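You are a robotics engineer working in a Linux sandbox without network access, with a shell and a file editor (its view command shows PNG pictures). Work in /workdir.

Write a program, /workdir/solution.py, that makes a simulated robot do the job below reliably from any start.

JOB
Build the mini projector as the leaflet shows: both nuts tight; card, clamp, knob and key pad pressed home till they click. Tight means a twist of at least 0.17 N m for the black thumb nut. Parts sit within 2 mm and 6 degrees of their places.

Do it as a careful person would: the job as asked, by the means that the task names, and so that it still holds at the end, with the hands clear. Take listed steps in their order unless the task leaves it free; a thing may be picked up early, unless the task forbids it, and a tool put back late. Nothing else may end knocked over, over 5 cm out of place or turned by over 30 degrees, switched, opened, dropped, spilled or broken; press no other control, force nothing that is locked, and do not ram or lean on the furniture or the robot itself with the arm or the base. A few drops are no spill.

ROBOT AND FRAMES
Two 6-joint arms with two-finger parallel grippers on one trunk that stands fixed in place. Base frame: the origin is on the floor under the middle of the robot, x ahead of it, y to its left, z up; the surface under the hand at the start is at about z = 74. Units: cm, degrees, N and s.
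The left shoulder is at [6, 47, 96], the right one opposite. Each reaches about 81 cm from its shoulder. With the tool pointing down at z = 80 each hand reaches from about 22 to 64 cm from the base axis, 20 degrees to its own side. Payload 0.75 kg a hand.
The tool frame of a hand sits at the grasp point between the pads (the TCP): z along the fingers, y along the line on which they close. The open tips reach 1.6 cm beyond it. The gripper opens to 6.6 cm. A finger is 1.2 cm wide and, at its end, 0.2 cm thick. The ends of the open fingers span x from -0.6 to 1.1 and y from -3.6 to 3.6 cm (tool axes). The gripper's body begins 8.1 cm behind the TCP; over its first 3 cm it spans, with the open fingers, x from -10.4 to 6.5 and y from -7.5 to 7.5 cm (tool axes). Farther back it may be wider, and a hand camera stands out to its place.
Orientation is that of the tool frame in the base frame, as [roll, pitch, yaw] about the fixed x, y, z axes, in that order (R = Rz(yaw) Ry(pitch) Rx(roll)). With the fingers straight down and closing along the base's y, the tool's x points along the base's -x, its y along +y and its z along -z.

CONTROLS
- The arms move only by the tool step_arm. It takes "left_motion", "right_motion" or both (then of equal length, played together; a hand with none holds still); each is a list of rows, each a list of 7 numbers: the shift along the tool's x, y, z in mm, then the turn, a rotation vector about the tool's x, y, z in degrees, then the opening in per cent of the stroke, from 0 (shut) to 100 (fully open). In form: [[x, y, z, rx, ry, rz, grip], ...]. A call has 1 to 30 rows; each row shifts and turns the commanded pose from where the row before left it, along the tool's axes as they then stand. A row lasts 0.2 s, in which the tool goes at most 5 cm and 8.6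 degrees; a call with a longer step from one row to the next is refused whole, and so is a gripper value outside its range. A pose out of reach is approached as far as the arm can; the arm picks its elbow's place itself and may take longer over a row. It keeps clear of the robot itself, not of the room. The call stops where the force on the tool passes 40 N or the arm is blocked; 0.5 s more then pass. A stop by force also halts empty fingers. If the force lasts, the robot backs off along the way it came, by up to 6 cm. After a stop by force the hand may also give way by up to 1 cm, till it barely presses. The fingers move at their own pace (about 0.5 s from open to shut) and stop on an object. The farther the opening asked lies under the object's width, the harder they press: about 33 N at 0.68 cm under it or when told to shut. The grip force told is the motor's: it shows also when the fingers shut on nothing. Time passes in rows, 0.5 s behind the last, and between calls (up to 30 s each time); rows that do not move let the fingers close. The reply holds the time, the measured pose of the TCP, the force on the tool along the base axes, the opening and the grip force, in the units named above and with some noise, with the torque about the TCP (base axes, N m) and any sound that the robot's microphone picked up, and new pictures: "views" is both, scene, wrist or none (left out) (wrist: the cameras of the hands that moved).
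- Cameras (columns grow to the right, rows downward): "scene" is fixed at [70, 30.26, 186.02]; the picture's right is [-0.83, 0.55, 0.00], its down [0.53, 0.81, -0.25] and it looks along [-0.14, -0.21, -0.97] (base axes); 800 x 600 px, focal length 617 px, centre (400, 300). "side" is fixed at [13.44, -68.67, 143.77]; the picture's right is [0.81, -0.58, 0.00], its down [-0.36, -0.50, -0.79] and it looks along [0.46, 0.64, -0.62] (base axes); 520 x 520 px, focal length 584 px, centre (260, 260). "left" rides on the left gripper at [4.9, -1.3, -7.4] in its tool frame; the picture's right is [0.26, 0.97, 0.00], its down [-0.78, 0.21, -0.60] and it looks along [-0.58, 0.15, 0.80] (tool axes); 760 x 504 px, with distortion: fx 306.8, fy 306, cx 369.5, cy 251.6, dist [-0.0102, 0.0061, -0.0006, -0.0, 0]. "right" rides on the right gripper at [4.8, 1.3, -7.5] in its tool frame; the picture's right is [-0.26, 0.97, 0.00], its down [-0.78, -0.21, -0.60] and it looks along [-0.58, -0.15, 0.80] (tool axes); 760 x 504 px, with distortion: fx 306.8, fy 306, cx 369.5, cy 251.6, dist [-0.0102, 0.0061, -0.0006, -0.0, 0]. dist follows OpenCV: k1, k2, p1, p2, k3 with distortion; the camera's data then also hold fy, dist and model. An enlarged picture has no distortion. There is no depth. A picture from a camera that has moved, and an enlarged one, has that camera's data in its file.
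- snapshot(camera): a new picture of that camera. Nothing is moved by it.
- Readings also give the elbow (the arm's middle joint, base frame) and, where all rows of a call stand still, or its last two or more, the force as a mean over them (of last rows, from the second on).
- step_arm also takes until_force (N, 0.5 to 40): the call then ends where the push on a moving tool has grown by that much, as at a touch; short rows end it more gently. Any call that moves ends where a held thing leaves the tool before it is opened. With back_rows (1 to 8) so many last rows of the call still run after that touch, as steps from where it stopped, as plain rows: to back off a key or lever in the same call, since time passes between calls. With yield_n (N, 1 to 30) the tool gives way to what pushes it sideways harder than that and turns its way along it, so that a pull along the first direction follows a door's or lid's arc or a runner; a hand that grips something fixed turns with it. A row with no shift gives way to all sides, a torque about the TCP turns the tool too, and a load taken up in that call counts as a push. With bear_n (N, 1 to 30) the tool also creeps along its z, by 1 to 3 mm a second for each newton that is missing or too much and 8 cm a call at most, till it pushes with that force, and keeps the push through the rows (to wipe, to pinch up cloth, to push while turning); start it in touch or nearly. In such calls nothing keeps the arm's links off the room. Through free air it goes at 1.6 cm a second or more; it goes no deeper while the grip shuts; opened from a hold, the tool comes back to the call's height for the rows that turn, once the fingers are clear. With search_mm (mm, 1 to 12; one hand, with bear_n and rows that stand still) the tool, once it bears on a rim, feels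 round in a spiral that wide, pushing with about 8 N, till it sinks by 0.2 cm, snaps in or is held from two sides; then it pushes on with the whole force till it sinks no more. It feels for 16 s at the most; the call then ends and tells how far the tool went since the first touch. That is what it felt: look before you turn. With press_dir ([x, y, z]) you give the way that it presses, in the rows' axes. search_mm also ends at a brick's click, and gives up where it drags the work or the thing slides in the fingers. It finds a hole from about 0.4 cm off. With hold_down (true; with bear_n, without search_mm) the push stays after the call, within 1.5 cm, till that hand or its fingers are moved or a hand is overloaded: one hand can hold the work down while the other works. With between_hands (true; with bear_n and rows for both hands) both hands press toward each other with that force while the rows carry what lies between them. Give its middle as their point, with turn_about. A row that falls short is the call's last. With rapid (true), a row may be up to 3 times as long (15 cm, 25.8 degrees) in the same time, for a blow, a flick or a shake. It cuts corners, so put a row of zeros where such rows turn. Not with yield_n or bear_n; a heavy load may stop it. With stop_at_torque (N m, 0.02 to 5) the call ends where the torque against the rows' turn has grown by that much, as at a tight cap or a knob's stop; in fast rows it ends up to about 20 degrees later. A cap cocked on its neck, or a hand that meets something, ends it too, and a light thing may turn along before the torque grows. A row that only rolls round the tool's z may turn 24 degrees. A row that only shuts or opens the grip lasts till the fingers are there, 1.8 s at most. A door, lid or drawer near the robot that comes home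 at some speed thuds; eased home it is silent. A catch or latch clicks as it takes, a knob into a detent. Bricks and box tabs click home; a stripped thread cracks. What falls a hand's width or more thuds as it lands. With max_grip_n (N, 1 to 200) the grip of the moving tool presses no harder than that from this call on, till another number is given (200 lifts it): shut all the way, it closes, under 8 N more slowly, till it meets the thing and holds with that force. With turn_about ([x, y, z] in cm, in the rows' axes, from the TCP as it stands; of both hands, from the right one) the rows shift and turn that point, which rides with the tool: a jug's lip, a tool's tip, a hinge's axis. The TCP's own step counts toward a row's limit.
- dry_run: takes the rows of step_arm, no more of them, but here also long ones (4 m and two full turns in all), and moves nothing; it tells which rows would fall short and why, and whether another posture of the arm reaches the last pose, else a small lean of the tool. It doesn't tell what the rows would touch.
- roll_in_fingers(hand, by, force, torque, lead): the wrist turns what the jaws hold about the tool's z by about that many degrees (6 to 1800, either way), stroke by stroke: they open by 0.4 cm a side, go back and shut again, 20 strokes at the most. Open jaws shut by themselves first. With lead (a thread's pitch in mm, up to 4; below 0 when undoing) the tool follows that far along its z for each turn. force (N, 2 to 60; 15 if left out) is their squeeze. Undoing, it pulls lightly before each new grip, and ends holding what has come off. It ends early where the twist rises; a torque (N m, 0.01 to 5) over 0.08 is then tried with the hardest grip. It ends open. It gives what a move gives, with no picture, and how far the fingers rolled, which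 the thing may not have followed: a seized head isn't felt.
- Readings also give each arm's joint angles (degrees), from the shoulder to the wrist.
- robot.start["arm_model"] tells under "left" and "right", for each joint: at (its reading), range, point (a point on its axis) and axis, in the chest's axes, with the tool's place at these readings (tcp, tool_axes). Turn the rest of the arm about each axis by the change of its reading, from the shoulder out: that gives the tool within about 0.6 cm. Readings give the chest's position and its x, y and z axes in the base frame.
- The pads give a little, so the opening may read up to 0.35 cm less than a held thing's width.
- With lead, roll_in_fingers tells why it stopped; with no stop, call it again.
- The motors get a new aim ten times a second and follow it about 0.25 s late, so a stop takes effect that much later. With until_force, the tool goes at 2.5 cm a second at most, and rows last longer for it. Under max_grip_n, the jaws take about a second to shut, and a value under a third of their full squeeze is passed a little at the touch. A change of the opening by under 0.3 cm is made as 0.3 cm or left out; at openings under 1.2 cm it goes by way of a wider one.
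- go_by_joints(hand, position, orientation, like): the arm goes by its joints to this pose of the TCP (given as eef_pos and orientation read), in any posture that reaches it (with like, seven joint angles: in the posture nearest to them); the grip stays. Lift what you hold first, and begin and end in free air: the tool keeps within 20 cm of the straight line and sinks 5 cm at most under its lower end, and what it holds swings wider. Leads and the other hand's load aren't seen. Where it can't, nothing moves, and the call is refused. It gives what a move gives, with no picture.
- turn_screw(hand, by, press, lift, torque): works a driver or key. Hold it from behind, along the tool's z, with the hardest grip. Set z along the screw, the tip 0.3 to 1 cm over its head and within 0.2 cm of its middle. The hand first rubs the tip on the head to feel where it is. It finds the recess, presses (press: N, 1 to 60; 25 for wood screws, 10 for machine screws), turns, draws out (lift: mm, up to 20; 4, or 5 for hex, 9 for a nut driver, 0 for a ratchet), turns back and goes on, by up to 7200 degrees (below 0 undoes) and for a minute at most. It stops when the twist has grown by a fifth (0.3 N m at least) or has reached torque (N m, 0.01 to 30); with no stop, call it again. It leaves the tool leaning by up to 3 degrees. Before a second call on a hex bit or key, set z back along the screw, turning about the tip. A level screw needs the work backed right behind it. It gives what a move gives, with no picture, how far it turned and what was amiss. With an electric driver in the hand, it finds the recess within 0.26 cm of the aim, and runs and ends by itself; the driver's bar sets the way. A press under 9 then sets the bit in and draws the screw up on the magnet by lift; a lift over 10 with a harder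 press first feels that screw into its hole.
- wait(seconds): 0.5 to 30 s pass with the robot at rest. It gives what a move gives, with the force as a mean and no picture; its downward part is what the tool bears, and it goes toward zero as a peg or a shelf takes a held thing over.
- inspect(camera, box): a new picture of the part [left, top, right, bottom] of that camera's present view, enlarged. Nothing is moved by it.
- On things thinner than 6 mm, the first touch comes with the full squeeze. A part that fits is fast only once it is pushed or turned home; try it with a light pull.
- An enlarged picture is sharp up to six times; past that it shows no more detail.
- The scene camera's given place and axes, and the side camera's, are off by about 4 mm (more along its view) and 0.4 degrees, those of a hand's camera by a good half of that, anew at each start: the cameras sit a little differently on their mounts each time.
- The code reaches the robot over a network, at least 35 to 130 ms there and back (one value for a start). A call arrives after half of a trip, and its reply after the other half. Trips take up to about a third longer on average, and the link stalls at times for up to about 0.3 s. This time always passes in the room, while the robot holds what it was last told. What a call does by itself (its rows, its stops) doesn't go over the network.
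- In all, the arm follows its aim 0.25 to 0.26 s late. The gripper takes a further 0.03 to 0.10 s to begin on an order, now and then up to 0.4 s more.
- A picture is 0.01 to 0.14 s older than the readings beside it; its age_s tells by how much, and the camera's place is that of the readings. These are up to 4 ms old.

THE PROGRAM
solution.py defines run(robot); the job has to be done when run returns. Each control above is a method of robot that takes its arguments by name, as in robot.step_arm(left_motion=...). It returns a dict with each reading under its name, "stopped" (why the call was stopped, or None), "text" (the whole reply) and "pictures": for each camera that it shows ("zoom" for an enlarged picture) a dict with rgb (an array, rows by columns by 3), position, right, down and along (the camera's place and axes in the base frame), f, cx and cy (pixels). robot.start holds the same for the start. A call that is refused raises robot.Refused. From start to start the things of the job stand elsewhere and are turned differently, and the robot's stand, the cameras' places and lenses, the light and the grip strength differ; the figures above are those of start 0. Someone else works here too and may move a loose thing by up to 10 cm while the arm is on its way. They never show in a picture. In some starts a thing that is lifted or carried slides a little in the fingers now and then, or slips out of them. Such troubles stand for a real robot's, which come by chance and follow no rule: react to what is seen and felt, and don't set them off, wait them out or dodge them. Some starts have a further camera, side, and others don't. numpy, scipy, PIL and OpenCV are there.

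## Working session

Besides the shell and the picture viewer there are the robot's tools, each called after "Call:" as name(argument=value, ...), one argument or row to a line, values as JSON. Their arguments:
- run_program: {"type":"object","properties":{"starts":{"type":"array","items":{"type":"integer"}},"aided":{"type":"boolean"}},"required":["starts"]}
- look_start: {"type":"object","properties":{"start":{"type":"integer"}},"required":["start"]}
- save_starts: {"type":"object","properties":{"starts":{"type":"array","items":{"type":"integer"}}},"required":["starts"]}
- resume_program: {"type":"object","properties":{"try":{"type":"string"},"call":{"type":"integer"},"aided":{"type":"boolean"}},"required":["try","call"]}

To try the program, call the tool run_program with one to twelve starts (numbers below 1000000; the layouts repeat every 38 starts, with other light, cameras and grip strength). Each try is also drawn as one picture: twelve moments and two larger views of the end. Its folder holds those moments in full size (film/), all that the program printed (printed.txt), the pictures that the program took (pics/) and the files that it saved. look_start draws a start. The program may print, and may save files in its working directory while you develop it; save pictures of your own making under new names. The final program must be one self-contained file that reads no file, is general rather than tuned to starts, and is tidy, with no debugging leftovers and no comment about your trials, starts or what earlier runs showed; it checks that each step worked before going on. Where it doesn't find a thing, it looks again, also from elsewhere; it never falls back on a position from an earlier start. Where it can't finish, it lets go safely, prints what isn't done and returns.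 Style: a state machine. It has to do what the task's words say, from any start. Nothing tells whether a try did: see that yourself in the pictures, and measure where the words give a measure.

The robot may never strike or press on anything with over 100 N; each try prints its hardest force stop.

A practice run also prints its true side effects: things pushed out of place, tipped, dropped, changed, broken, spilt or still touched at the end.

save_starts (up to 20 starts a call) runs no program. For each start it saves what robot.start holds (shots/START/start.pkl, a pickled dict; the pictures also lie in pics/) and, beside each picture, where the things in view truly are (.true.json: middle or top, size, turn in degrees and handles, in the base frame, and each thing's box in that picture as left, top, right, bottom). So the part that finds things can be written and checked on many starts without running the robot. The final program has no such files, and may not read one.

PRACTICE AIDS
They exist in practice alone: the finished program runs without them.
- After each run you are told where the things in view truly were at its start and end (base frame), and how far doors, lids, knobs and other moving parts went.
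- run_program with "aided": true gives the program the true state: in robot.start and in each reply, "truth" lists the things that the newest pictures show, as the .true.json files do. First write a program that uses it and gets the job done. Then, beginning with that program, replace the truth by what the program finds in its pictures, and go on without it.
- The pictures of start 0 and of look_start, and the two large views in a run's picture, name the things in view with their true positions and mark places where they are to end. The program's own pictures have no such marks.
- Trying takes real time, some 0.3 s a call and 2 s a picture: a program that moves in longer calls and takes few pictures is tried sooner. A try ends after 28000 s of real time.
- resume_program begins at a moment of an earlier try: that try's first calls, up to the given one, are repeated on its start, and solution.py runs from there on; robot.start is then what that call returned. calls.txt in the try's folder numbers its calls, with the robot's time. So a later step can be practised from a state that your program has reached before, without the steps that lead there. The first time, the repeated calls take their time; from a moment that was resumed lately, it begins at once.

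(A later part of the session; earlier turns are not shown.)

```bash
cd /workdir && ls && cmp solution.py data/solution_069.py && echo same && wc -l src/*.py && diff -ru data/src_069 src
```

```text
build.sh
data
dev
pics
runs
shots
solution.py
src
start0
same
     4 src/05_note.py
   177 src/10_geom.py
   108 src/20_shape.py
   326 src/30_parts.py
   309 src/40_vision.py
    62 src/45_match.py
   166 src/46_hunt.py
    83 src/50_belief.py
   223 src/55_arm.py
   449 src/60_sight.py
   345 src/70_plan.py
   740 src/80_job.py
  2992 total
diff -ru data/src_069/30_parts.py src/30_parts.py
--- data/src_069/30_parts.py	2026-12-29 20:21:05.936585897 +0000
+++ src/30_parts.py	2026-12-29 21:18:58.064690859 +0000
@@ -273,7 +273,7 @@
         ("blue plate", -10), ("white plate", -6), ("mirror", -2), ("orange plate", 2), ("white plate", 6))]),
     "stand": Kind(card_stand(), HALF_TURN, sites=[("card", shift(z=0.5))]),
     "cradle": Kind(cradle(), sites=[("lens", shift(z=0.67))]),
-    "board": Kind(board(), pinches=[(0, (0, -0.7, 1.0), 2.0, 0), (1, (0, -0.7, 1.3), 1.6, 0.3), (0, (0, -0.7, 0.2), 4.8, 1.5),
+    "board": Kind(board(), pinches=[(0, (0, -0.7, 1.0), 2.0, 0), (1, (0, -0.7, 1.42), 1.6, 0.6), (0, (0, -0.7, 0.2), 4.8, 1.5),
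                                     (2, (0, -0.7, 1.0), 2.0, 1.5), (0, (-0.4, 1.2, 0.75), 2.77, 1.5)]),
     "speaker": Kind(speaker(), HALF_TURN, block_pinches(2.2, 3.0, 2.2, 1.3)),
     "card": Kind(card(), HALF_TURN, [(0, (0, 0, 1.8), 2.2, 0), (1, (0, 0, 1.8), 0.6, 0.3), (2, (0, 0, 1.3), 2.6, 1.0)]),
diff -ru data/src_069/60_sight.py src/60_sight.py
--- data/src_069/60_sight.py	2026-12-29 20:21:05.936708370 +0000
+++ src/60_sight.py	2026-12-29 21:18:58.066681771 +0000
@@ -24,7 +24,7 @@
         self.become(name)
         self.found = self.seated = self.sought = self.doubtful = self.lost = False
         self.grip, self.moves, self.shunned, self.sheen, self.least = None, 0, [], 0.0, 1.0
-        self.hunts, self.phantoms = 0, []
+        self.hunts, self.phantoms, self.looks = 0, [], []
 
     def become(self, name):
         self.name, self.kind, self.shape = name, KINDS[name], KINDS[name].shape
@@ -297,10 +297,10 @@
         """How far a place is inside the cloth's edge."""
         return cv2.pointPolygonTest(self.cloth_edge(view), point[:2].tolist(), True)
 
-    def borne(self, shape, pose):
-        """Whether a shape at this pose is down on the table, or has its middle over the base of another thing."""
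+    def borne(self, shape, pose, slack):
+        """Whether a shape at this pose is within slack (cm) of the table, or has its middle over the base of another thing."""
         centre = apply(pose, shape.centre)
-        return apply(pose, shape.vertices)[:, 2].min() < TABLE + 1 or any(
+        return apply(pose, shape.vertices)[:, 2].min() < TABLE + slack or any(
             (np.abs(apply(inv(t.pose), centre)) < t.shape.solids[0].points.max(0) + 0.3)[:2].all()
             for t in self.things if t.found and not t.parent and (t.kind.large or t.kind.sites))
 
@@ -309,10 +309,11 @@
         has taken something else for it."""
         centre, leaflet = apply(pose, thing.shape.centre), self.named("leaflet")
         depth, side, _ = apply(inv(leaflet.pose), centre)
-        mistaken = any(np.linalg.norm(centre[:2] - place) < 1.5 for place in thing.phantoms)
-        return (self.inland(view, centre) > -0.5 and self.borne(thing.shape, pose) and not (leaflet.found and depth > 1 and abs(side) < 25)
+        distance = np.linalg.norm(view.pose[:3, 3] - centre)
+        mistaken = distance > 60 and any(np.linalg.norm(centre[:2] - place) < 1.5 for place in thing.phantoms)
+        return (self.inland(view, centre) > -0.5 and self.borne(thing.shape, pose, 0.6 + distance / 55)
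                 and min(np.linalg.norm((centre - shoulder)[:2]) for shoulder in SHOULDER.values()) < 82
-                and not (mistaken and np.linalg.norm(view.pose[:3, 3] - centre) > 60))
+                and not mistaken and not (leaflet.found and depth > 1 and abs(side) < 25))
 
     def discover(self, eye):
         """Looks for the missing things among what a camera shows on the table."""
@@ -391,6 +392,11 @@
             self.put(thing, rivals[0][1])
         return rivals
 
+    def second_guess(self, looks, view, thing):
+        """Whether a part that was examined in these looks, but does not fit this view, lies at its place in another way."""
+        before = thing.centre
+        return looks and self.reconsider(looks + [self.glimpse(view, thing)], thing, []) and np.linalg.norm(thing.centre - before) < 1.5
+
 
 class SeatCheck:
     """Weighs over several views whether a part is in its seat or at some rival pose near it, both in its host's frame."""
diff -ru data/src_069/80_job.py src/80_job.py
--- data/src_069/80_job.py	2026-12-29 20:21:05.936759464 +0000
+++ src/80_job.py	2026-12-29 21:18:58.067358287 +0000
@@ -229,7 +229,7 @@
                     rivals = self.world.reconsider(looks, thing, rivals)
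         if not rivals or thing.lost and not looks:
             self.lose(thing)
-        thing.doubtful = False
+        thing.doubtful, thing.looks = False, looks
         return self.choose
 
     def lose(self, thing):
@@ -325,8 +325,10 @@
         if strain(arm.hand, pose) > 20 or clearance(PALM, pose, self.world.obstacles()) < 0.8:
             pose = raised(thing.pose @ grip.pose, lift_for(thing.shape, thing.pose))
         self.travel(arm, pose)
-        before = thing.pose
+        before, looks, thing.looks = thing.pose, thing.looks, []
         view, gone = self.look(thing, WIDE)
+        if gone is thing and self.world.second_guess(looks, view, thing):
+            raise Trouble("the %s lies another way" % thing.name)
         if gone:
             self.lose(gone)
         self.audit()
```

```bash
cd /workdir && cat build.sh && cat dev/hooks.py && cat dev/notes.py && ls runs | tail -20
```

```text
#!/bin/bash
# build.sh            -> final solution (note(...) lines stripped)
# build.sh dev [code] -> with dev notes (and an extra line of code): DEV_TROUBLES, DEV_SAVE, DEV_VIEWS, DEV_RESUME, DEV_ONLY, DEV_UNTIL, DEV_HOOK
cd /workdir
if [ "$1" = dev ]; then cat src/[1-9]*.py dev/notes.py dev/hooks.py > solution.py; echo "$2" >> solution.py
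else cat src/[1-9]*.py | grep -v '^\s*note(' > solution.py; fi
python -c "import ast;ast.parse(open('solution.py').read())" && wc -l solution.py

def drop_hook(names, patience=7, share=1.0):
    def hook(job):
        rng = np.random.default_rng(int(job.robot.start['left_eef_pos'][0] * 100)); S = dict(armed=False, done=set(), since=0, left=len(job.steps))
        play0, carry0, choose0 = Arm.play, Job.carry, Job.choose
        def play(arm, rows, **o):
            if S['armed']:
                S['armed'] = False; rows = rows[:30]; k = int(rng.integers(0, max(1, len(rows) - 1)))
                rows = [list(r) for r in rows[:k + 2]]
                for r in rows[k:]: r[6] = min(100, r[6] + 45)
                play0(arm, rows); print('   DROPPED %s row %d at %s' % (job.thing.name, k, _f(job.thing.centre, 0)))
                arm.aim, arm.adrift = forward(arm.hand, arm.joints.read), True
                job.world.forget(job.thing); arm.grip = min(6.6, arm.grip + 2.5)
                raise Trouble('the held thing left the tool (test)')
            return play0(arm, rows, **o)
        def carry(j):
            if j.step and j.thing.name in names and len(j.steps) not in S['done']:
                S['done'].add(len(j.steps)); S['armed'] = rng.random() < share
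            return carry0(j)
        def choose(j):
            if S['left'] != len(j.steps): S['left'], S['since'] = len(j.steps), j.troubles
            if j.steps and j.troubles - S['since'] > patience and not j.holding:
                name = j.steps.pop(0).name; print('GAVE UP ' + name); j.turned = None
                if name == 'board': j.steps = [s for s in j.steps if s.name != 'card']
                if name == 'cover': j.steps = []
                lost = [t for t in j.world.things if t.name == name and not t.seated]
                t = min(lost, key=lambda t: t.known); t.seated, t.doubtful, t.sought = True, False, False
                S['left'], S['since'] = len(j.steps), j.troubles
            return choose0(j)
        Arm.play, Job.carry, Job.choose = play, carry, choose
    return hook
SMALL = ('board', 'speaker', 'card', 'funnel', 'lamp', 'orange plate', 'white plate', 'blue plate', 'fan', 'mirror', 'lens', 'clamp', 'nut', 'keypad', 'knob')
def reverify(job):
    job.steps.insert(0, job.step); job.thing.seated = False
    job.survey = lambda: (job.__dict__.pop('survey'), job.verify)[1]; job.survey.__name__ = 'resumed'


import pickle, io, os, time as _t, traceback
_N = [0]; _J = [None]; _SERVO = []; _T0 = _t.process_time(); _LOG = []; _VIEWS = []; _CALLS = [0]; _TRUTH = [[]]
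_TN = dict(chassis='chassis', lamp='lamp', funnel='funnel', fan='fan', board='board', speaker='speaker', lens='projector lens', cover='cover', card='card', clamp='clamp', nut='nut', mirror='mirror', knob='knob', keypad='key', projector='#')
_TN.update({'white plate': 'grooved', 'orange plate': 'orange', 'blue plate': 'blue'})
import builtins as _b
_OUT = open('log.txt', 'w')
def print(*a, flush=False): _b.print(*a, file=_OUT, flush=True)
def _f(v, n=2): return '[' + ' '.join('%.*f' % (n, x) for x in np.ravel(v)) + ']'
Arm.force = property(lambda s: np.array(s.reply.get(s.hand + '_mean force', s.reply[s.hand + '_contact_force'])))
def _opt(name, default=None): return globals().get('DEV_' + name, default)
class _Proxy:
    def __init__(s, robot, start=None): s._r = robot; s.start = start or robot.start; s.Refused = robot.Refused
    def __getattr__(s, name):
        f = getattr(s._r, name)
        def call(**k):
            r = f(**k); _CALLS[0] += 1
            if 'truth' in r and r.get('pictures'): _TRUTH[0] = r['truth']; _moved(r['truth'])
            if name not in ('inspect', 'snapshot'):
                _LOG.append((_CALLS[0], name, k, {a: b for a, b in r.items() if a not in ('pictures', 'truth')}))
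                extra = [l for l in r['text'].split('\n') if not l.startswith(('left_', 'right_', 'clock', 'chest', 'left joints', 'right joints', 'stops so far'))]
                if extra and name != 'go_by_joints': print('   TEXT c%d' % _CALLS[0], ' | '.join(extra)[:500])
            return r
        return call
def _true(t):
    c = [np.array(x['centre']) for x in _TRUTH[0] if _TN.get(t.name, '#') in x['name']]
    return min(c, key=lambda p: np.linalg.norm(p - t.centre)) if c else None
def _ref(s):
    for n, k in KINDS.items():
        if k.shape is s: return n
    for n in ('PALM', 'PLATFORM', 'UPPER_LINK', 'FORE_LINK'):
        if globals()[n] is s: return n
    return ('jaws', round(2 * np.abs(s.solids[0].points[:, 1]).min(), 2))
def _shot(tag, view, shape, pose):
    _N[0] += 1
    im = (255 * (view.rgb / 255.) ** 0.7).astype(np.uint8); w = _J[0].world
    others = [(s, T) for s, T in w.occluders(view) if s is not shape or gap(T, pose)[0] > 1.5]
    for u in Outline(view, shape, pose, others, 900).uv: cv2.circle(im, (int(round(u[0])), int(round(u[1]))), 1, (255, 0, 0) if 'card' not in tag else (0, 255, 255), -1)
    cv2.putText(im, '%d %s' % (_N[0], tag), (5, 22), 0, 0.8, (255, 255, 0), 2)
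    cv2.imwrite('o%03d.jpg' % _N[0], im[..., ::-1]); return _N[0]
class _P(pickle.Pickler):
    def persistent_id(s, o):
        if isinstance(o, _Proxy): return ('robot',)
        if isinstance(o, type) and globals().get(o.__name__) is o: return ('g', o.__name__)
        if isinstance(o, Kind): return ('k', [n for n, k in KINDS.items() if k is o][0])
        if isinstance(o, Shape) and _ref(o) in KINDS: return ('s', _ref(o))
        if isinstance(o, Step): return ('t', [i for i, x in enumerate(LEAFLET_STEPS) if x is o][0])
def _load(path, proxy):
    class U(pickle.Unpickler):
        def persistent_load(s, p): return {'robot': lambda: proxy, 'g': lambda: globals()[p[1]], 'k': lambda: KINDS[p[1]], 's': lambda: KINDS[p[1]].shape, 't': lambda: LEAFLET_STEPS[p[1]]}[p[0]]()
    return U(open(path, 'rb')).load()
def _flush():
    pickle.dump(_LOG, open('log.pkl', 'wb')); pickle.dump(_VIEWS, open('views.pkl', 'wb'))
def _keep(n, t, v, F):
    if _opt('VIEWS'):
        w = _J[0].world; same = [x for x in _VIEWS if x['id'] == id(v) and x['call'] == _CALLS[0]]
        _VIEWS.append(dict(n=n, id=id(v), call=_CALLS[0], jpg=same[0]['jpg'] if same else cv2.imencode('.jpg', v.rgb, [1, 94, cv2.IMWRITE_JPEG_SAMPLING_FACTOR, 0x111111])[1], f=v.f, centre=v.centre, camera=v.pose, name=t.name, pose=t.pose,
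                       parent=type(t.parent).__name__, doubt=w.doubt(v.camera, t, t.shape) if hasattr(v.camera, 'sway') else None, fit=F.pose, merit=F.merit, truth=_TRUTH[0], others=[(_ref(s), T) for s, T in w.occluders(v, t)], riders=[(x.name, inv(t.pose) @ x.pose) for x in w.riders(t)]))
_LAST = {}
def _moved(truth):
    job = _J[0]
    for x in truth:
        c = np.array(x['centre']); old = _LAST.setdefault(x['name'], [])
        if old and min(np.linalg.norm(c - o) for o in old) > 0.45 and not (job and job.holding and _TN.get(job.thing.name, '#') in x['name']):
            print('   TRUTH c%d %s %s -> %s tilt %s yaw %s' % (_CALLS[0], x['name'], _f(min(old, key=lambda o: np.linalg.norm(c - o)), 1), _f(c, 1), x.get('tilt'), x.get('yaw')))
    for name in {x['name'] for x in truth}:
        if not (job and job.holding and _TN.get(job.thing.name, '#') in name): _LAST[name] = [np.array(x['centre']) for x in truth if x['name'] == name] + (_LAST[name][:3] if 'groov' in name else [])
def note(kind, *a):
    if kind != 'servo' and _SERVO: print('   servo', ' '.join(_SERVO)); _SERVO.clear()
    if kind == 'state':
        job = _J[0] = a[0]
        print('%s t=%.0f cpu=%.0f c%d' % (a[1].upper(), max(x.reply['clock'] for x in job.arms.values()), _t.process_time() - _T0, _CALLS[0]), flush=True)
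        if a[1] == 'choose' and _opt('SAVE'):
            st = job.robot.start; st = dict(st, pictures={k: dict(v, rgb=np.broadcast_to(np.uint8(0), v['rgb'].shape)) for k, v in st['pictures'].items()})
            for v in st['pictures'].values(): v['shape'] = v.pop('rgb').shape
            for x in job.arms.values(): x.reply = {k: v for k, v in x.reply.items() if k != 'pictures'}
            _P(open('s%d.pkl' % _CALLS[0], 'wb')).dump((job, st, _CALLS[0]))
        if a[1] == 'choose': _flush()
        if job.troubles > _opt('TROUBLES', 99) or _CALLS[0] > _opt('CALLS', 1600) or (job.steps and job.steps[0].name == _opt('UNTIL')): raise SystemExit
    elif kind == 'measure':
        t, v, F = a; d = offset(t.shape, t.pose, F.pose); w = _J[0].world; tr = _true(t)
        n = _shot('%s %.2f' % (t.name, F.merit), v, t.shape, F.pose)
        print('   see #%d %s %.2f d=%s %s' % (n, t.name, F.merit, _f(d[:3] * 10, 1), _f(d[3:] / DEG, 1)), '' if tr is None else 'err ' + _f(10 * (apply(F.pose, t.shape.centre) - tr), 0))
        _keep(n, t, v, F)
    elif kind == 'rivals':
        t, v, R = a; tr = [x for x in _TRUTH[0] if _TN.get(t.name, '#') in x['name']]; tr = min(tr, key=lambda x: np.linalg.norm(np.array(x['centre']) - t.centre), default={})
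        n = _shot('%s rivals' % t.name, v, t.shape, R[0][1].pose if R else t.pose); _keep(n, t, v, R[0][1] if R else Fit(t.pose))
        if _VIEWS: _VIEWS[-1]['rivals'] = [(m, f.pose) for m, f in R]
        print('   RIVALS #%d %s' % (n, t.name), ' '.join('r%d:%.2f' % (t.kind.rest_near(f.pose)[0], m) for m, f in R[:4]), _f(apply(R[0][1].pose, t.shape.centre), 1) if R else '', '| tilt %.0f true' % (math.acos(np.clip(R[0][1].pose[2, 2], -1, 1)) / DEG if R else -1), tr.get('tilt'), tr.get('centre'))
    elif kind == 'fingers': print('   fingers %.2f' % a[2].merit, _f(to_twist(inv(a[0].pose) @ a[2].pose)[:3]))
    elif kind == 'enter': print('   enter %s %.2f' % (a[0], a[3]), _f(a[2].pose[:2, 3], 1), round(heading(a[2].pose)))
    elif kind == 'bench': print('   bench %.1f -> %.1f' % a)
    elif kind == 'servo': _SERVO.append(_f(a[1] * 10, 1))
    elif kind == 'plan':
        print('   plan', a[0].thing.name, ' + '.join('%s w%.1f%s lean%.0f->(%.0f,%.0f)%.0f' % (l.hand, l.grip.width, '~' if l.grip.span > l.grip.width else '', math.acos(min(1, -(a[0].thing.pose @ l.grip.pose)[2, 2])) / DEG, *l.goal[:2, 3], math.acos(min(1, -(l.goal @ l.grip.pose)[2, 2])) / DEG) for l in a[1]))
    elif kind == 'grip': print('   grip %.2f of %.2f f=%s' % (a[0].arm.opening, a[0].leg.grip.width, a[0].arm.reply[a[0].arm.hand + '_gripper_force']))
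    elif kind == 'descend': print('   DOWN h %.2f of %.2f xy%s F%s %s' % (a[1], a[2], _f(a[3][:2] * 10, 1), _f(a[0].arm.force, 0), 'RIM' if a[1] > a[2] - 0.25 else ''))
    elif kind == 'rock': print('   ROCK%d h %.2f -> %.2f xy%s F%s %s' % (a[1], a[2], a[0].height(), _f(a[0].arm.miss(a[0].goal(), a[0].thing.local[:3, 3])[:2] * 10, 1), _f(a[0].arm.force, 0), 'CLICK' if 'snap' in a[0].arm.heard else ''))
    elif kind == 'audit':
        print('   audit %s %d of %d' % (a[0].name, a[1], a[2]))
    elif kind == 'stroke': x = a[0].arm; print('   stroke %.2f twist %.2f z %.2f q6 %.0f open %.2f f %s F%s' % (a[1], x.twist, x.pose[2, 3], x.joints.read[5], x.opening, x.reply[x.hand + '_gripper_force'], _f(x.force, 0)), _f(apply(inv(x.pose) @ a[0].host.pose, a[0].step.seat[:3, 3])), (a[2] or '')[30:70])
    elif kind == 'press': print('   press %d h %.2f F%s %s' % (a[1], a[2], _f(a[0].arm.force, 0), 'CLICK' if 'snap' in a[0].arm.heard else ''))
    elif kind == 'verify':
        c, v, snug, loose, bare = a; t = c.thing; best = copy.copy(c.rivals[0] if c.rivals else snug); H = t.host.pose; best.pose = H @ best.pose
        e = offset(t.shape, H @ c.seat, best.pose); n = _shot('%s %.2f' % (t.name, best.merit), v, t.shape, best.pose); _keep(n, t, v, best)
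        print('   VERIFY #%d %s snug %.2f loose %.2f lead %+.3f %s %s' % (n, t.name, snug.merit, loose.merit, c.lead, _f(e[:3] * 10, 1), _f(e[3:] / DEG, 1)), 'bare %.2f' % bare)
    elif kind == 'seated':
        t = a[0].thing; c = [x for x in _TRUTH[0] if 'chassis' in x['name']]; tr = _true(t)
        if c and tr is not None:
            C = shift(*c[0]['centre'][:2], TABLE) @ turn(2, c[0]['yaw']); e = apply(inv(C), tr) - apply(inv(a[0].chassis.pose), t.centre)
            print('   SEATED %s %s%s' % (t.name, _f(e * 10, 1), ' OFF' if np.abs(e).max() > 0.2 else ''))
    elif kind != 'guess': print('   ' + kind, *[_f(x) if isinstance(x, np.ndarray) else '%.2f' % x if isinstance(x, float) else x for x in a])
def run(robot):
    proxy = _Proxy(robot)
    try:
        if _opt('RESUME'):
            choices = _opt('RESUME') if isinstance(_opt('RESUME'), list) else [_opt('RESUME')]
            loaded = [(_load('/workdir/runs/' + c.split(':')[0], proxy), c.split(':')[1:]) for c in choices]
            (job, proxy.start, _CALLS[0]), hooks = min(loaded, key=lambda e: abs(max(x.reply['clock'] for x in e[0][0].arms.values()) - robot.start['clock']) + sum(np.abs(np.subtract(x.reply[h + '_eef_pos'], robot.start[h + '_eef_pos'])).sum() for h, x in e[0][0].arms.items() if h + '_eef_pos' in robot.start))
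            for v in proxy.start['pictures'].values(): v['rgb'] = np.zeros(v['shape'], np.uint8)
            for t in job.world.things: t.__dict__.setdefault('sought', False); t.__dict__.setdefault('doubtful', False); t.__dict__.setdefault('lost', not t.found); t.__dict__.setdefault('least', 1.0)
            job.__dict__.setdefault('turned', None); job.__dict__.setdefault('sprung', []); job.__dict__.setdefault('misfits', 0); job.__dict__.setdefault('swept', 0); [(t.__dict__.setdefault('phantoms', []), t.__dict__.setdefault('hunts', 0)) for t in job.world.things]
            job.survey = lambda: (job.__dict__.pop('survey'), job.choose)[1]; job.survey.__name__ = 'resumed'
            for h in hooks: globals()[h](job)
        else: job = Job(proxy)
        if _opt('ONLY'): job.steps = [s for s in job.steps if s.name in _opt('ONLY')]
        if _opt('HOOK'): _opt('HOOK')(job)
        job.run()
    except SystemExit: print('dev stop')
    except Exception: print(traceback.format_exc()[-900:]); _b.print('CRASH')
    finally: _flush()
068_start329
068_start333
068_start340
068_start355
068_start362
068_start389
068_start398
068_start399
069_start149
069_start150
069_start151
069_start152
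069_start153
069_start154
069_start155
069_start156
069_start157
069_start158
069_start159
069_start160
```

```bash
cd /workdir && sed -n 1,400p src/80_job.py
```

```text
# ---------------------------------------------------------------- the job, as a state machine

IN_HAND = np.diag(np.square([0.12, 0.04, 0.12, 1.2 * DEG, 2.5 * DEG, 1.2 * DEG]))
SET_FREE, NUDGED = spread(0.12, 0.12, 2, 2), spread(0.07, 0.003, 0.02, 0.4)
ELBOW_ROOM = Shape([box(13, 10, (0, 7), GREY, True)], 5)
ROCKING = ((2.5, 0.12), (4.5, 0.22), (7.0, 0.32))
CATCH = {None: 0.0, "click": 0.2, "screw": 0.55}
ENTRY = {None: 0.4, "click": 0.2, "screw": 0.32}
STROKE, TIGHT = 160.0, 0.17
CHASSIS_WEIGHT, SHOULDER_LIMIT = 6.0, 16.2
VIEWPOINTS = ((-50, 20, 0.3), (50, 20, 0.3), (0, 24, 0.85), (120, 24, 0.85), (-120, 24, 0.85), (-70, 24, 0.85), (70, 24, 0.85), (0, 30, 0.3))
SWEEP = ((21, 14), (21, -14), (21, 38), (21, -36), (49, 25), (49, -25), (66, 18), (66, -18), (64, 50), (62, -42))
MOST_TROUBLES = 40


class Job:
    """Each state is a method that returns the next one."""

    def __init__(self, robot):
        self.robot, self.world = robot, World(robot)
        self.planner, self.arms = Planner(self.world), self.world.arms
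        self.chassis, self.bench = self.world.named("chassis"), None
        self.steps, self.sprung = list(LEAFLET_STEPS), []
        self.troubles = self.fumbles = self.misfits = self.swept = 0
        self.arm = self.thing = self.leg = self.step = self.host = self.turned = None

    def run(self):
        state = self.survey
        while state:
            note("state", self, state.__name__)
            try:
                state = state()
            except (Trouble, self.robot.Refused) as trouble:
                print("%s: %s" % (state.__name__, trouble))
                self.troubles += 1
                state = self.recover if self.troubles < MOST_TROUBLES + 5 else None
        undone = self.sprung + [step.name for step in self.steps]
        print("not done: " + ", ".join(undone) if undone else "the projector is built")

    @property
    def holding(self):
        return self.thing is not None and self.thing.held

    @property
    def seating(self):
        return bool(self.step and self.leg and self.leg.final)

    @property
    def clicked(self):
        return self.seating and self.step.finish == "click" and self.arm.heard.rfind("snap") > self.arm.heard.rfind("pop")

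    # -- moving about

    def carried(self, arm):
        return [thing for thing in self.world.things if thing.parent is arm.tool]

    def travel(self, arm, pose):
        """Goes by the joints between two high poses, drawing the hand in and up as far as it takes to pass everything."""
        if arm.adrift:
            arm.jump(arm.pose)
        start, end = inverse(arm.hand, arm.pose), inverse(arm.hand, pose)
        if np.isnan([start, end]).any():
            raise Trouble("a pose is out of reach")
        load = self.carried(arm)
        parts = [(shape, inv(arm.pose) @ T) for shape, T in arm.hand_items()] + [(thing.shape, thing.local) for thing in load]
        obstacles, tucked = self.world.obstacles(*load), np.array([0, -5, 92, 0, 93, 0])

        def pose_at(t, tuck):
            q = start + t * (end - start)
            return forward(arm.hand, q + tuck * math.sin(math.pi * t) ** 0.7 * (tucked - q) * (0, 1, 1, 1, 1, 0))

        best = (-np.inf, 0)
        for tuck in (0, 0.15, 0.35, 0.65, 1):
            poses = [pose_at(t, tuck) for t in np.linspace(0, 1, 21)]
            distance, angle = np.sum([gap(*pair) for pair in zip(poses, poses[1:])], axis=0)
            tests = np.linspace(0, 1, 3 + int(distance / 2 + angle / 20))[1:-1]
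            room = min(clearance(shape, pose_at(t, tuck) @ T, obstacles, 0.8) for t in tests for shape, T in parts)
            best = max(best, (room, -tuck, max(distance / 3.5, angle / 7)))
            if room >= 0.8 or distance < 3:
                break
        count = 1 + int(1.3 * best[2])
        eased = np.linspace(0, 1, count + 1)[1:]
        with contextlib.suppress(Shortfall):
            arm.glide([pose_at(min(1.0, 0.35 * t + 0.65 * t * t * (3 - 2 * t)), -best[1]) for t in eased] + [pose])

    def corners(self, arm):
        return np.vstack([apply(arm.pose, HAND_CORNERS)] + [apply(thing.pose, thing.shape.vertices) for thing in self.carried(arm)])

    def headroom(self, arm):
        """How far the hand, with what it holds, has to rise before it can travel."""
        return TRAVEL_HEIGHT - self.corners(arm)[:, 2].min()

    def rise(self, arm):
        """Brings the hand out from under the ledge and up to where it can travel, drawing it in if it is at full stretch."""
        headroom, (x, _, z) = self.headroom(arm), self.corners(arm).T
        if headroom > 0.5:
            out = shift((LEDGE_FRONT + LEDGE_GUARD - x[z < LEDGE_TOP]).max(initial=0)) @ arm.pose
            first, tops = raised(out, min(1.8, headroom)), [drawn_in(arm.hand, raised(out, headroom), distance) for distance in range(9)]
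            top = next((top for top in tops if np.isfinite(strain(arm.hand, top))), first)
            with contextlib.suppress(Shortfall):
                arm.glide(line(arm.pose, first, 0.8) + line(first, top))

    def park(self, arm):
        if not arm.parked:
            pose = tool_down(14, -72 * MIRROR[arm.hand], 106, -70 * MIRROR[arm.hand])
            if arm.aim is None:
                arm.jump(pose)
            else:
                self.rise(arm)
                self.travel(arm, pose)
            arm.parked = True

    def take_over(self, hand):
        """Makes this hand the working one; the other gets out of its way."""
        for arm in self.arms.values():
            if arm.hand != hand:
                self.park(arm)
        self.arm = self.arms[hand]
        self.rise(self.arm)

    def viewpoint(self, arm, point, distance, swing, slope):
        """A pose from which the hand's camera sees a place past the ledge, or None. The line of sight has this slope
        to the fingers, and is turned by swing from facing away from the shoulder."""
        bearing = math.atan2(*(point - SHOULDER[arm.hand])[1::-1]) / DEG
        for lean, back in ((0, 0), (15, 0), (30, 0), (0, 15), (0, 30), (0, 45)):
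            pose = turn(1, back) @ turn(2, bearing) @ turn(1, -lean) @ turn(2, swing) @ turn(1, 180)
            sight = pose[:3, :3] @ unit([-slope, 0, 1])
            pose[:3, 3] = point - distance * sight - pose[:3, :3] @ arm.mount[:3, 3]
            if (point[0] + (LEDGE_TOP - point[2]) * sight[0] / sight[2] > LEDGE_FRONT + 3 and strain(arm.hand, pose) < 2.5
                    and all(clearance(shape, pose, self.world.obstacles(), 2.5) > 2 for shape in (PALM, jaws(FULL_OPENING)))):
                return pose
        return None

    def peer(self, arm, point, distance, swing, slope=0.3):
        """Brings a hand's camera to see a place; False if it cannot get there."""
        pose = self.viewpoint(arm, point, distance, swing, slope)
        if pose is not None:
            if not self.carried(arm):
                arm.grip = FULL_OPENING
            self.travel(arm, pose)
        return pose is not None

    def look(self, thing, slacks, least=0.27):
        """Measures a thing, after the thing it sits in. Returns the picture, and which of them is not there."""
        view = self.world.view(self.arm.hand, thing.centre, thing.shape.radius + 2)
        host_seen = not thing.host or self.world.measure(view, thing.host, slacks)
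        if thing.host and host_seen and self.world.measure(view, thing, SNUG, 0.22) or self.world.measure(view, thing, slacks, least):
            return view, None
        return view, thing if host_seen else thing.host

    def audit(self):
        moved = self.world.audit()
        if moved:
            raise Trouble("the %s has been moved" % moved[0].name)

    # -- finding things

    def calibrate(self):
        """A hand looks at a large thing from several sides, which shows the errors of its joints and camera."""
        arm = self.arm
        large = [t for t in self.world.things if t.known and t.kind.large and t.name != "leaflet" and not t.parent]
        target = min(large, key=lambda t: np.linalg.norm(t.centre - SHOULDER[arm.hand]) - 15 * (t is self.chassis), default=None)
        for swing, distance in ((-70, 27), (0, 29), (70, 24)) if target else ():
            if self.peer(arm, target.centre, distance, swing):
                view = self.world.view(arm.hand)
                self.world.measure_fingers(view, arm)
                for thing in sorted(large, key=lambda t: t is not target):
                    if view.inside(view.project(thing.centre), 40) and np.linalg.norm(thing.centre - target.centre) < 30:
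                        self.world.measure(view, thing, WIDE, 0.35)
        arm.calibrated = True
        return self.choose

    def survey(self):
        """Both arms stand aside and the scene camera looks the table over."""
        for arm in self.arms.values():
            self.park(arm)
        self.seek("scene")
        for thing in self.world.things:
            thing.sought = False
        return self.sweep if self.needed() else self.choose

    def seek(self, eye):
        """Looks for what is missing. Every third hunt for a fallen part is left to the hands."""
        self.world.discover(eye)
        for thing in self.needed():
            if thing.lost and not thing.found:
                thing.hunts += eye == "scene"
                if eye != "scene" or thing.hunts % 3:
                    self.world.rummage(eye, thing)

    def needed(self):
        """The things still to be worked with whose place is not known. One that was often hunted for waits for its turn."""
        names = [self.chassis.name] + [step.name for step in self.steps]
        return [thing for thing in self.world.things if not thing.known and not thing.seated
                and (thing.sought or thing.name in (names if thing.hunts < 5 else names[:2]))]

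    def sweep(self):
        """The hands look for what the scene camera could not see, from another side in each round."""
        for _ in SWEEP:
            (x, y), veer = SWEEP[self.swept % len(SWEEP)], (0, -35, 35)[self.swept // len(SWEEP) % 3]
            self.swept += 1
            self.take_over("left" if y > 0 else "right")
            if not self.arm.calibrated:
                self.calibrate()
            swing = math.copysign(min(70, 4 * (55 - abs(y))), y) * (x < 30)
            if any(self.peer(self.arm, np.array([x, y, TABLE]), 32, swing + extra) for extra in (veer, 0)):
                self.seek(self.arm.hand)
            if not self.needed():
                return self.choose
        for thing in self.needed():
            if not thing.found:
                self.world.forget(thing)
        raise Trouble("cannot find the " + ", ".join(thing.name for thing in self.needed()))

    def examine(self):
        """Looks at a part from close by and from several sides, till one of the ways in which it may lie stands out."""
        thing, looks, rivals = self.thing, [], [(1.0, Fit(self.thing.pose, spread(0.2, 0.2, 4, 5)))]
        self.take_over(min(HANDS, key=lambda hand: np.linalg.norm(thing.centre - SHOULDER[hand])))
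        if not self.arm.calibrated:
            return self.calibrate
        for swing, distance, slope in VIEWPOINTS:
            unclear = len(looks) < 2 or len(looks) < 5 and len(rivals) > 1 and rivals[1][0] > 0.76 * rivals[0][0]
            if unclear and self.peer(self.arm, thing.centre, distance + 6 * thing.kind.large, swing, slope):
                look = self.world.glimpse(self.close_view(), thing)
                if in_sight(*look, thing.shape, thing.pose):
                    looks.append(look)
                    rivals = self.world.reconsider(looks, thing, rivals)
        if not rivals or thing.lost and not looks:
            self.lose(thing)
        thing.doubtful, thing.looks = False, looks
        return self.choose

    def lose(self, thing):
        """Gives up the place where a thing was believed to be, and looks round it."""
        thing.phantoms.append(thing.centre[:2])
        self.world.forget(thing)
        self.world.discover(self.arm.hand)
        raise Trouble("the %s is not where it was" % thing.name)

    # -- deciding

    def choose(self):
        """Picks the next errand: clearing the bench, setting the chassis there, or the leaflet's next step."""
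        if not self.steps or self.troubles >= MOST_TROUBLES:
            return self.let_go if self.holding else self.finish
        if self.needed():
            return self.survey
        if self.turned is not None:
            self.take_over(self.leg.hand)
            return self.screw
        doubtful = [thing for thing in self.world.things if thing.doubtful and thing.known]
        if doubtful and not self.holding:
            self.thing, self.leg = doubtful[0], None
            return self.examine
        legs = self.carry_on() if self.holding else self.prepare() or self.next_step()
        if not legs:
            if self.holding:
                return self.let_go
            self.thing.doubtful, self.leg = True, None
            raise Trouble("no way to take the " + self.thing.name)
        self.leg = legs[0]
        note("plan", self, legs)
        self.take_over(self.leg.hand)
        self.arm.heard = ""
        return self.carry if self.holding else self.approach if self.arm.calibrated else self.calibrate

    def prepare(self):
        """The legs of the next carry that sets up the work place, if there is one."""
        self.step = self.host = None
        if len(self.steps) < len(LEAFLET_STEPS):
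            return []
        if self.bench is None:
            self.bench = self.planner.bench(self.chassis)
        hits = self.planner.in_the_way(self.bench[None])
        moving = gap(self.chassis.pose, self.bench)[0] > 3 or gap(self.chassis.pose, self.bench)[1] > 12
        self.world.reserved = [(ELBOW_ROOM, self.bench)]
        for self.thing, hit in zip(self.planner.loose_parts(), hits[:, 0]):
            if self.thing.moves < 2 and (hit and moving or self.planner.shut_in(self.thing, self.chassis, self.bench)):
                legs = self.planner.aside(self.thing)[1]
                if legs:
                    return legs
        self.thing, self.world.reserved = self.chassis, []
        if moving and not hits.any() and self.chassis.moves < 2:
            return self.planner.to_table(self.chassis, self.bench[None], np.zeros(1))[1]
        return []

    def next_step(self):
        self.step, self.world.reserved = self.steps[0], []
        self.host = self.world.named(self.step.host)
        (_, legs), self.thing = min(((self.planner.to_seat(thing, self.step, self.host), thing) for thing in self.world.things
                                     if thing.name == self.step.name and not thing.seated), key=lambda plan: plan[0][0])
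        return legs or self.make_room(self.thing)

    def make_room(self, wanted):
        """The legs that take away a loose part that keeps the hand from the wanted one, if there is one."""
        for thing, place in self.planner.blockers(wanted):
            self.world.reserved = [(ELBOW_ROOM, shift(*place))]
            legs = self.planner.aside(thing)[1]
            if legs:
                self.thing, self.step = thing, None
                return legs
        return []

    def carry_on(self):
        """The legs for a thing that is already in the hand: on to its goal, or else down on the table."""
        legs = []
        if self.step and self.fumbles < 2:
            legs = self.planner.to_seat(self.thing, self.step, self.host)[1]
        elif self.thing is self.chassis:
            legs = self.planner.to_table(self.chassis, self.bench[None], np.zeros(1))[1]
        if not legs and self.fumbles < 4:
            self.step, legs = None, self.planner.aside(self.thing)[1]
        return legs

    # -- taking

    def approach(self):
        """Goes to where the camera sees the part from close by, and checks that the plan still holds."""
        arm, thing, grip = self.arm, self.thing, self.leg.grip
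        arm.grip = min(FULL_OPENING, grip.span + 0.1 + self.leg.spare)
        pose = thing.pose @ grip.pose @ shift(z=-7.5)
        pose = raised(pose, max(0.0, TRAVEL_HEIGHT - apply(pose, HAND_CORNERS)[:, 2].min()))
        if strain(arm.hand, pose) > 20 or clearance(PALM, pose, self.world.obstacles()) < 0.8:
            pose = raised(thing.pose @ grip.pose, lift_for(thing.shape, thing.pose))
        self.travel(arm, pose)
        before, looks, thing.looks = thing.pose, thing.looks, []
        view, gone = self.look(thing, WIDE)
        if gone is thing and self.world.second_guess(looks, view, thing):
            raise Trouble("the %s lies another way" % thing.name)
        if gone:
            self.lose(gone)
        self.audit()
        distance, angle = gap(before, thing.pose)
        flipped = not thing.parent and self.world.turned_round(view, thing)
        return self.choose if flipped or distance > 2 or angle > 10 else self.grasp

    def grasp(self):
        """Looks once more from just above the part, sinks round it and shuts the fingers."""
        arm, thing, grip = self.arm, self.thing, self.leg.grip
        pose = thing.pose @ grip.pose
        up = way_out(pose)
        clear = ((apply(thing.pose, thing.shape.vertices) - apply(pose, PINCH)) @ up).max()
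        gate = raised(pose, clear, up)
        above = raised(gate, max(2 * RUN_IN, min(lift_for(thing.shape, thing.pose) - clear, arm.pose[2, 3] - gate[2, 3])), up)
        arm.line_up(gate, line(arm.pose, above) * (gap(arm.pose, above)[0] > 1.5) + line(above, raised(gate, 2 * RUN_IN, up)), up=up)
        if self.look(thing, NARROW, 0.21)[1] or gap(pose, thing.pose @ grip.pose)[0] > 0.6:
            raise Trouble("the %s has moved" % thing.name)
        pose = thing.pose @ grip.pose
        arm.creep(raised(pose, clear, up), 0.4, 0.5)
        arm.creep(raised(pose, clear, up), -clear, 0.3, until_force=15)
        for _ in range(3):
            if np.linalg.norm(arm.miss(pose)[:2]) > 0.25 or not -0.12 < arm.miss(pose)[2] < 0.25:
                arm.settle(pose)
        if np.linalg.norm(arm.miss(pose)) > 0.45:
            raise Trouble("the fingers do not get down to the " + thing.name)
        arm.set_grip(grip.width - 0.9, max_grip_n=200)
        note("grip", self)
        if not max(grip.width - 0.45, 0.15) < arm.opening < grip.span + 0.25:
            raise Trouble("the fingers did not close on the " + thing.name)
        turned = np.clip((grip.span - arm.opening - 0.1) / (grip.span - grip.width), 0, 1) if grip.span > grip.width else 1.0
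        thing.attach(arm.tool, arm.pose @ squared(inv(arm.pose) @ thing.pose, grip, turned), IN_HAND * (9 if grip.span > grip.width else 1))
        thing.grip, thing.least, self.fumbles = grip, 1.0, 0
        return self.lift

    def lift(self):
        """Lifts the part. Where the chassis is too far out for the shoulder, it is first slid in."""
        arm, thing = self.arm, self.thing
        excess = arm.shoulder_torque(CHASSIS_WEIGHT) - SHOULDER_LIMIT
        if thing is self.chassis and excess > 0:
            arm.glide(line(arm.pose, drawn_in(arm.hand, raised(arm.pose, 0.3), 1.0 + 5 * excess), 0.6))
        self.rise(arm)
        if self.leg.grip.span > self.leg.grip.width or thing.kind.large:
            self.check_hold(self.world.view(arm.hand, thing.centre, thing.shape.radius + 2))
        return self.carry

    def fingers_full(self):
        return self.arm.opening > max(self.thing.grip.width - 0.55, 0.12)

    def check_hold(self, view, lead=1.18):
        if not self.fingers_full():
            raise Trouble("the %s has left the fingers" % self.thing.name)
        if not self.world.measure(view, self.thing, NARROW + ((0.8, 30),), 0.16, lead):
            raise Trouble("the %s does not show in the fingers" % self.thing.name)

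    # -- placing

    def goal(self):
        """The tool pose that would put the held part in its place."""
        goal = self.leg.goal
        if self.seating:
            goal = min((self.host.pose @ self.step.seat @ twin for twin in self.thing.kind.twins), key=lambda T: gap(T, goal)[1])
        return goal @ inv(self.thing.local)

    def close_view(self):
        return self.world.view(self.arm.hand, self.thing.centre, 12 if self.thing.kind.large else 6.5)

    def sight(self, host_in_view=True, lead=1.18):
        """One picture for both the held part and the place it goes to."""
```

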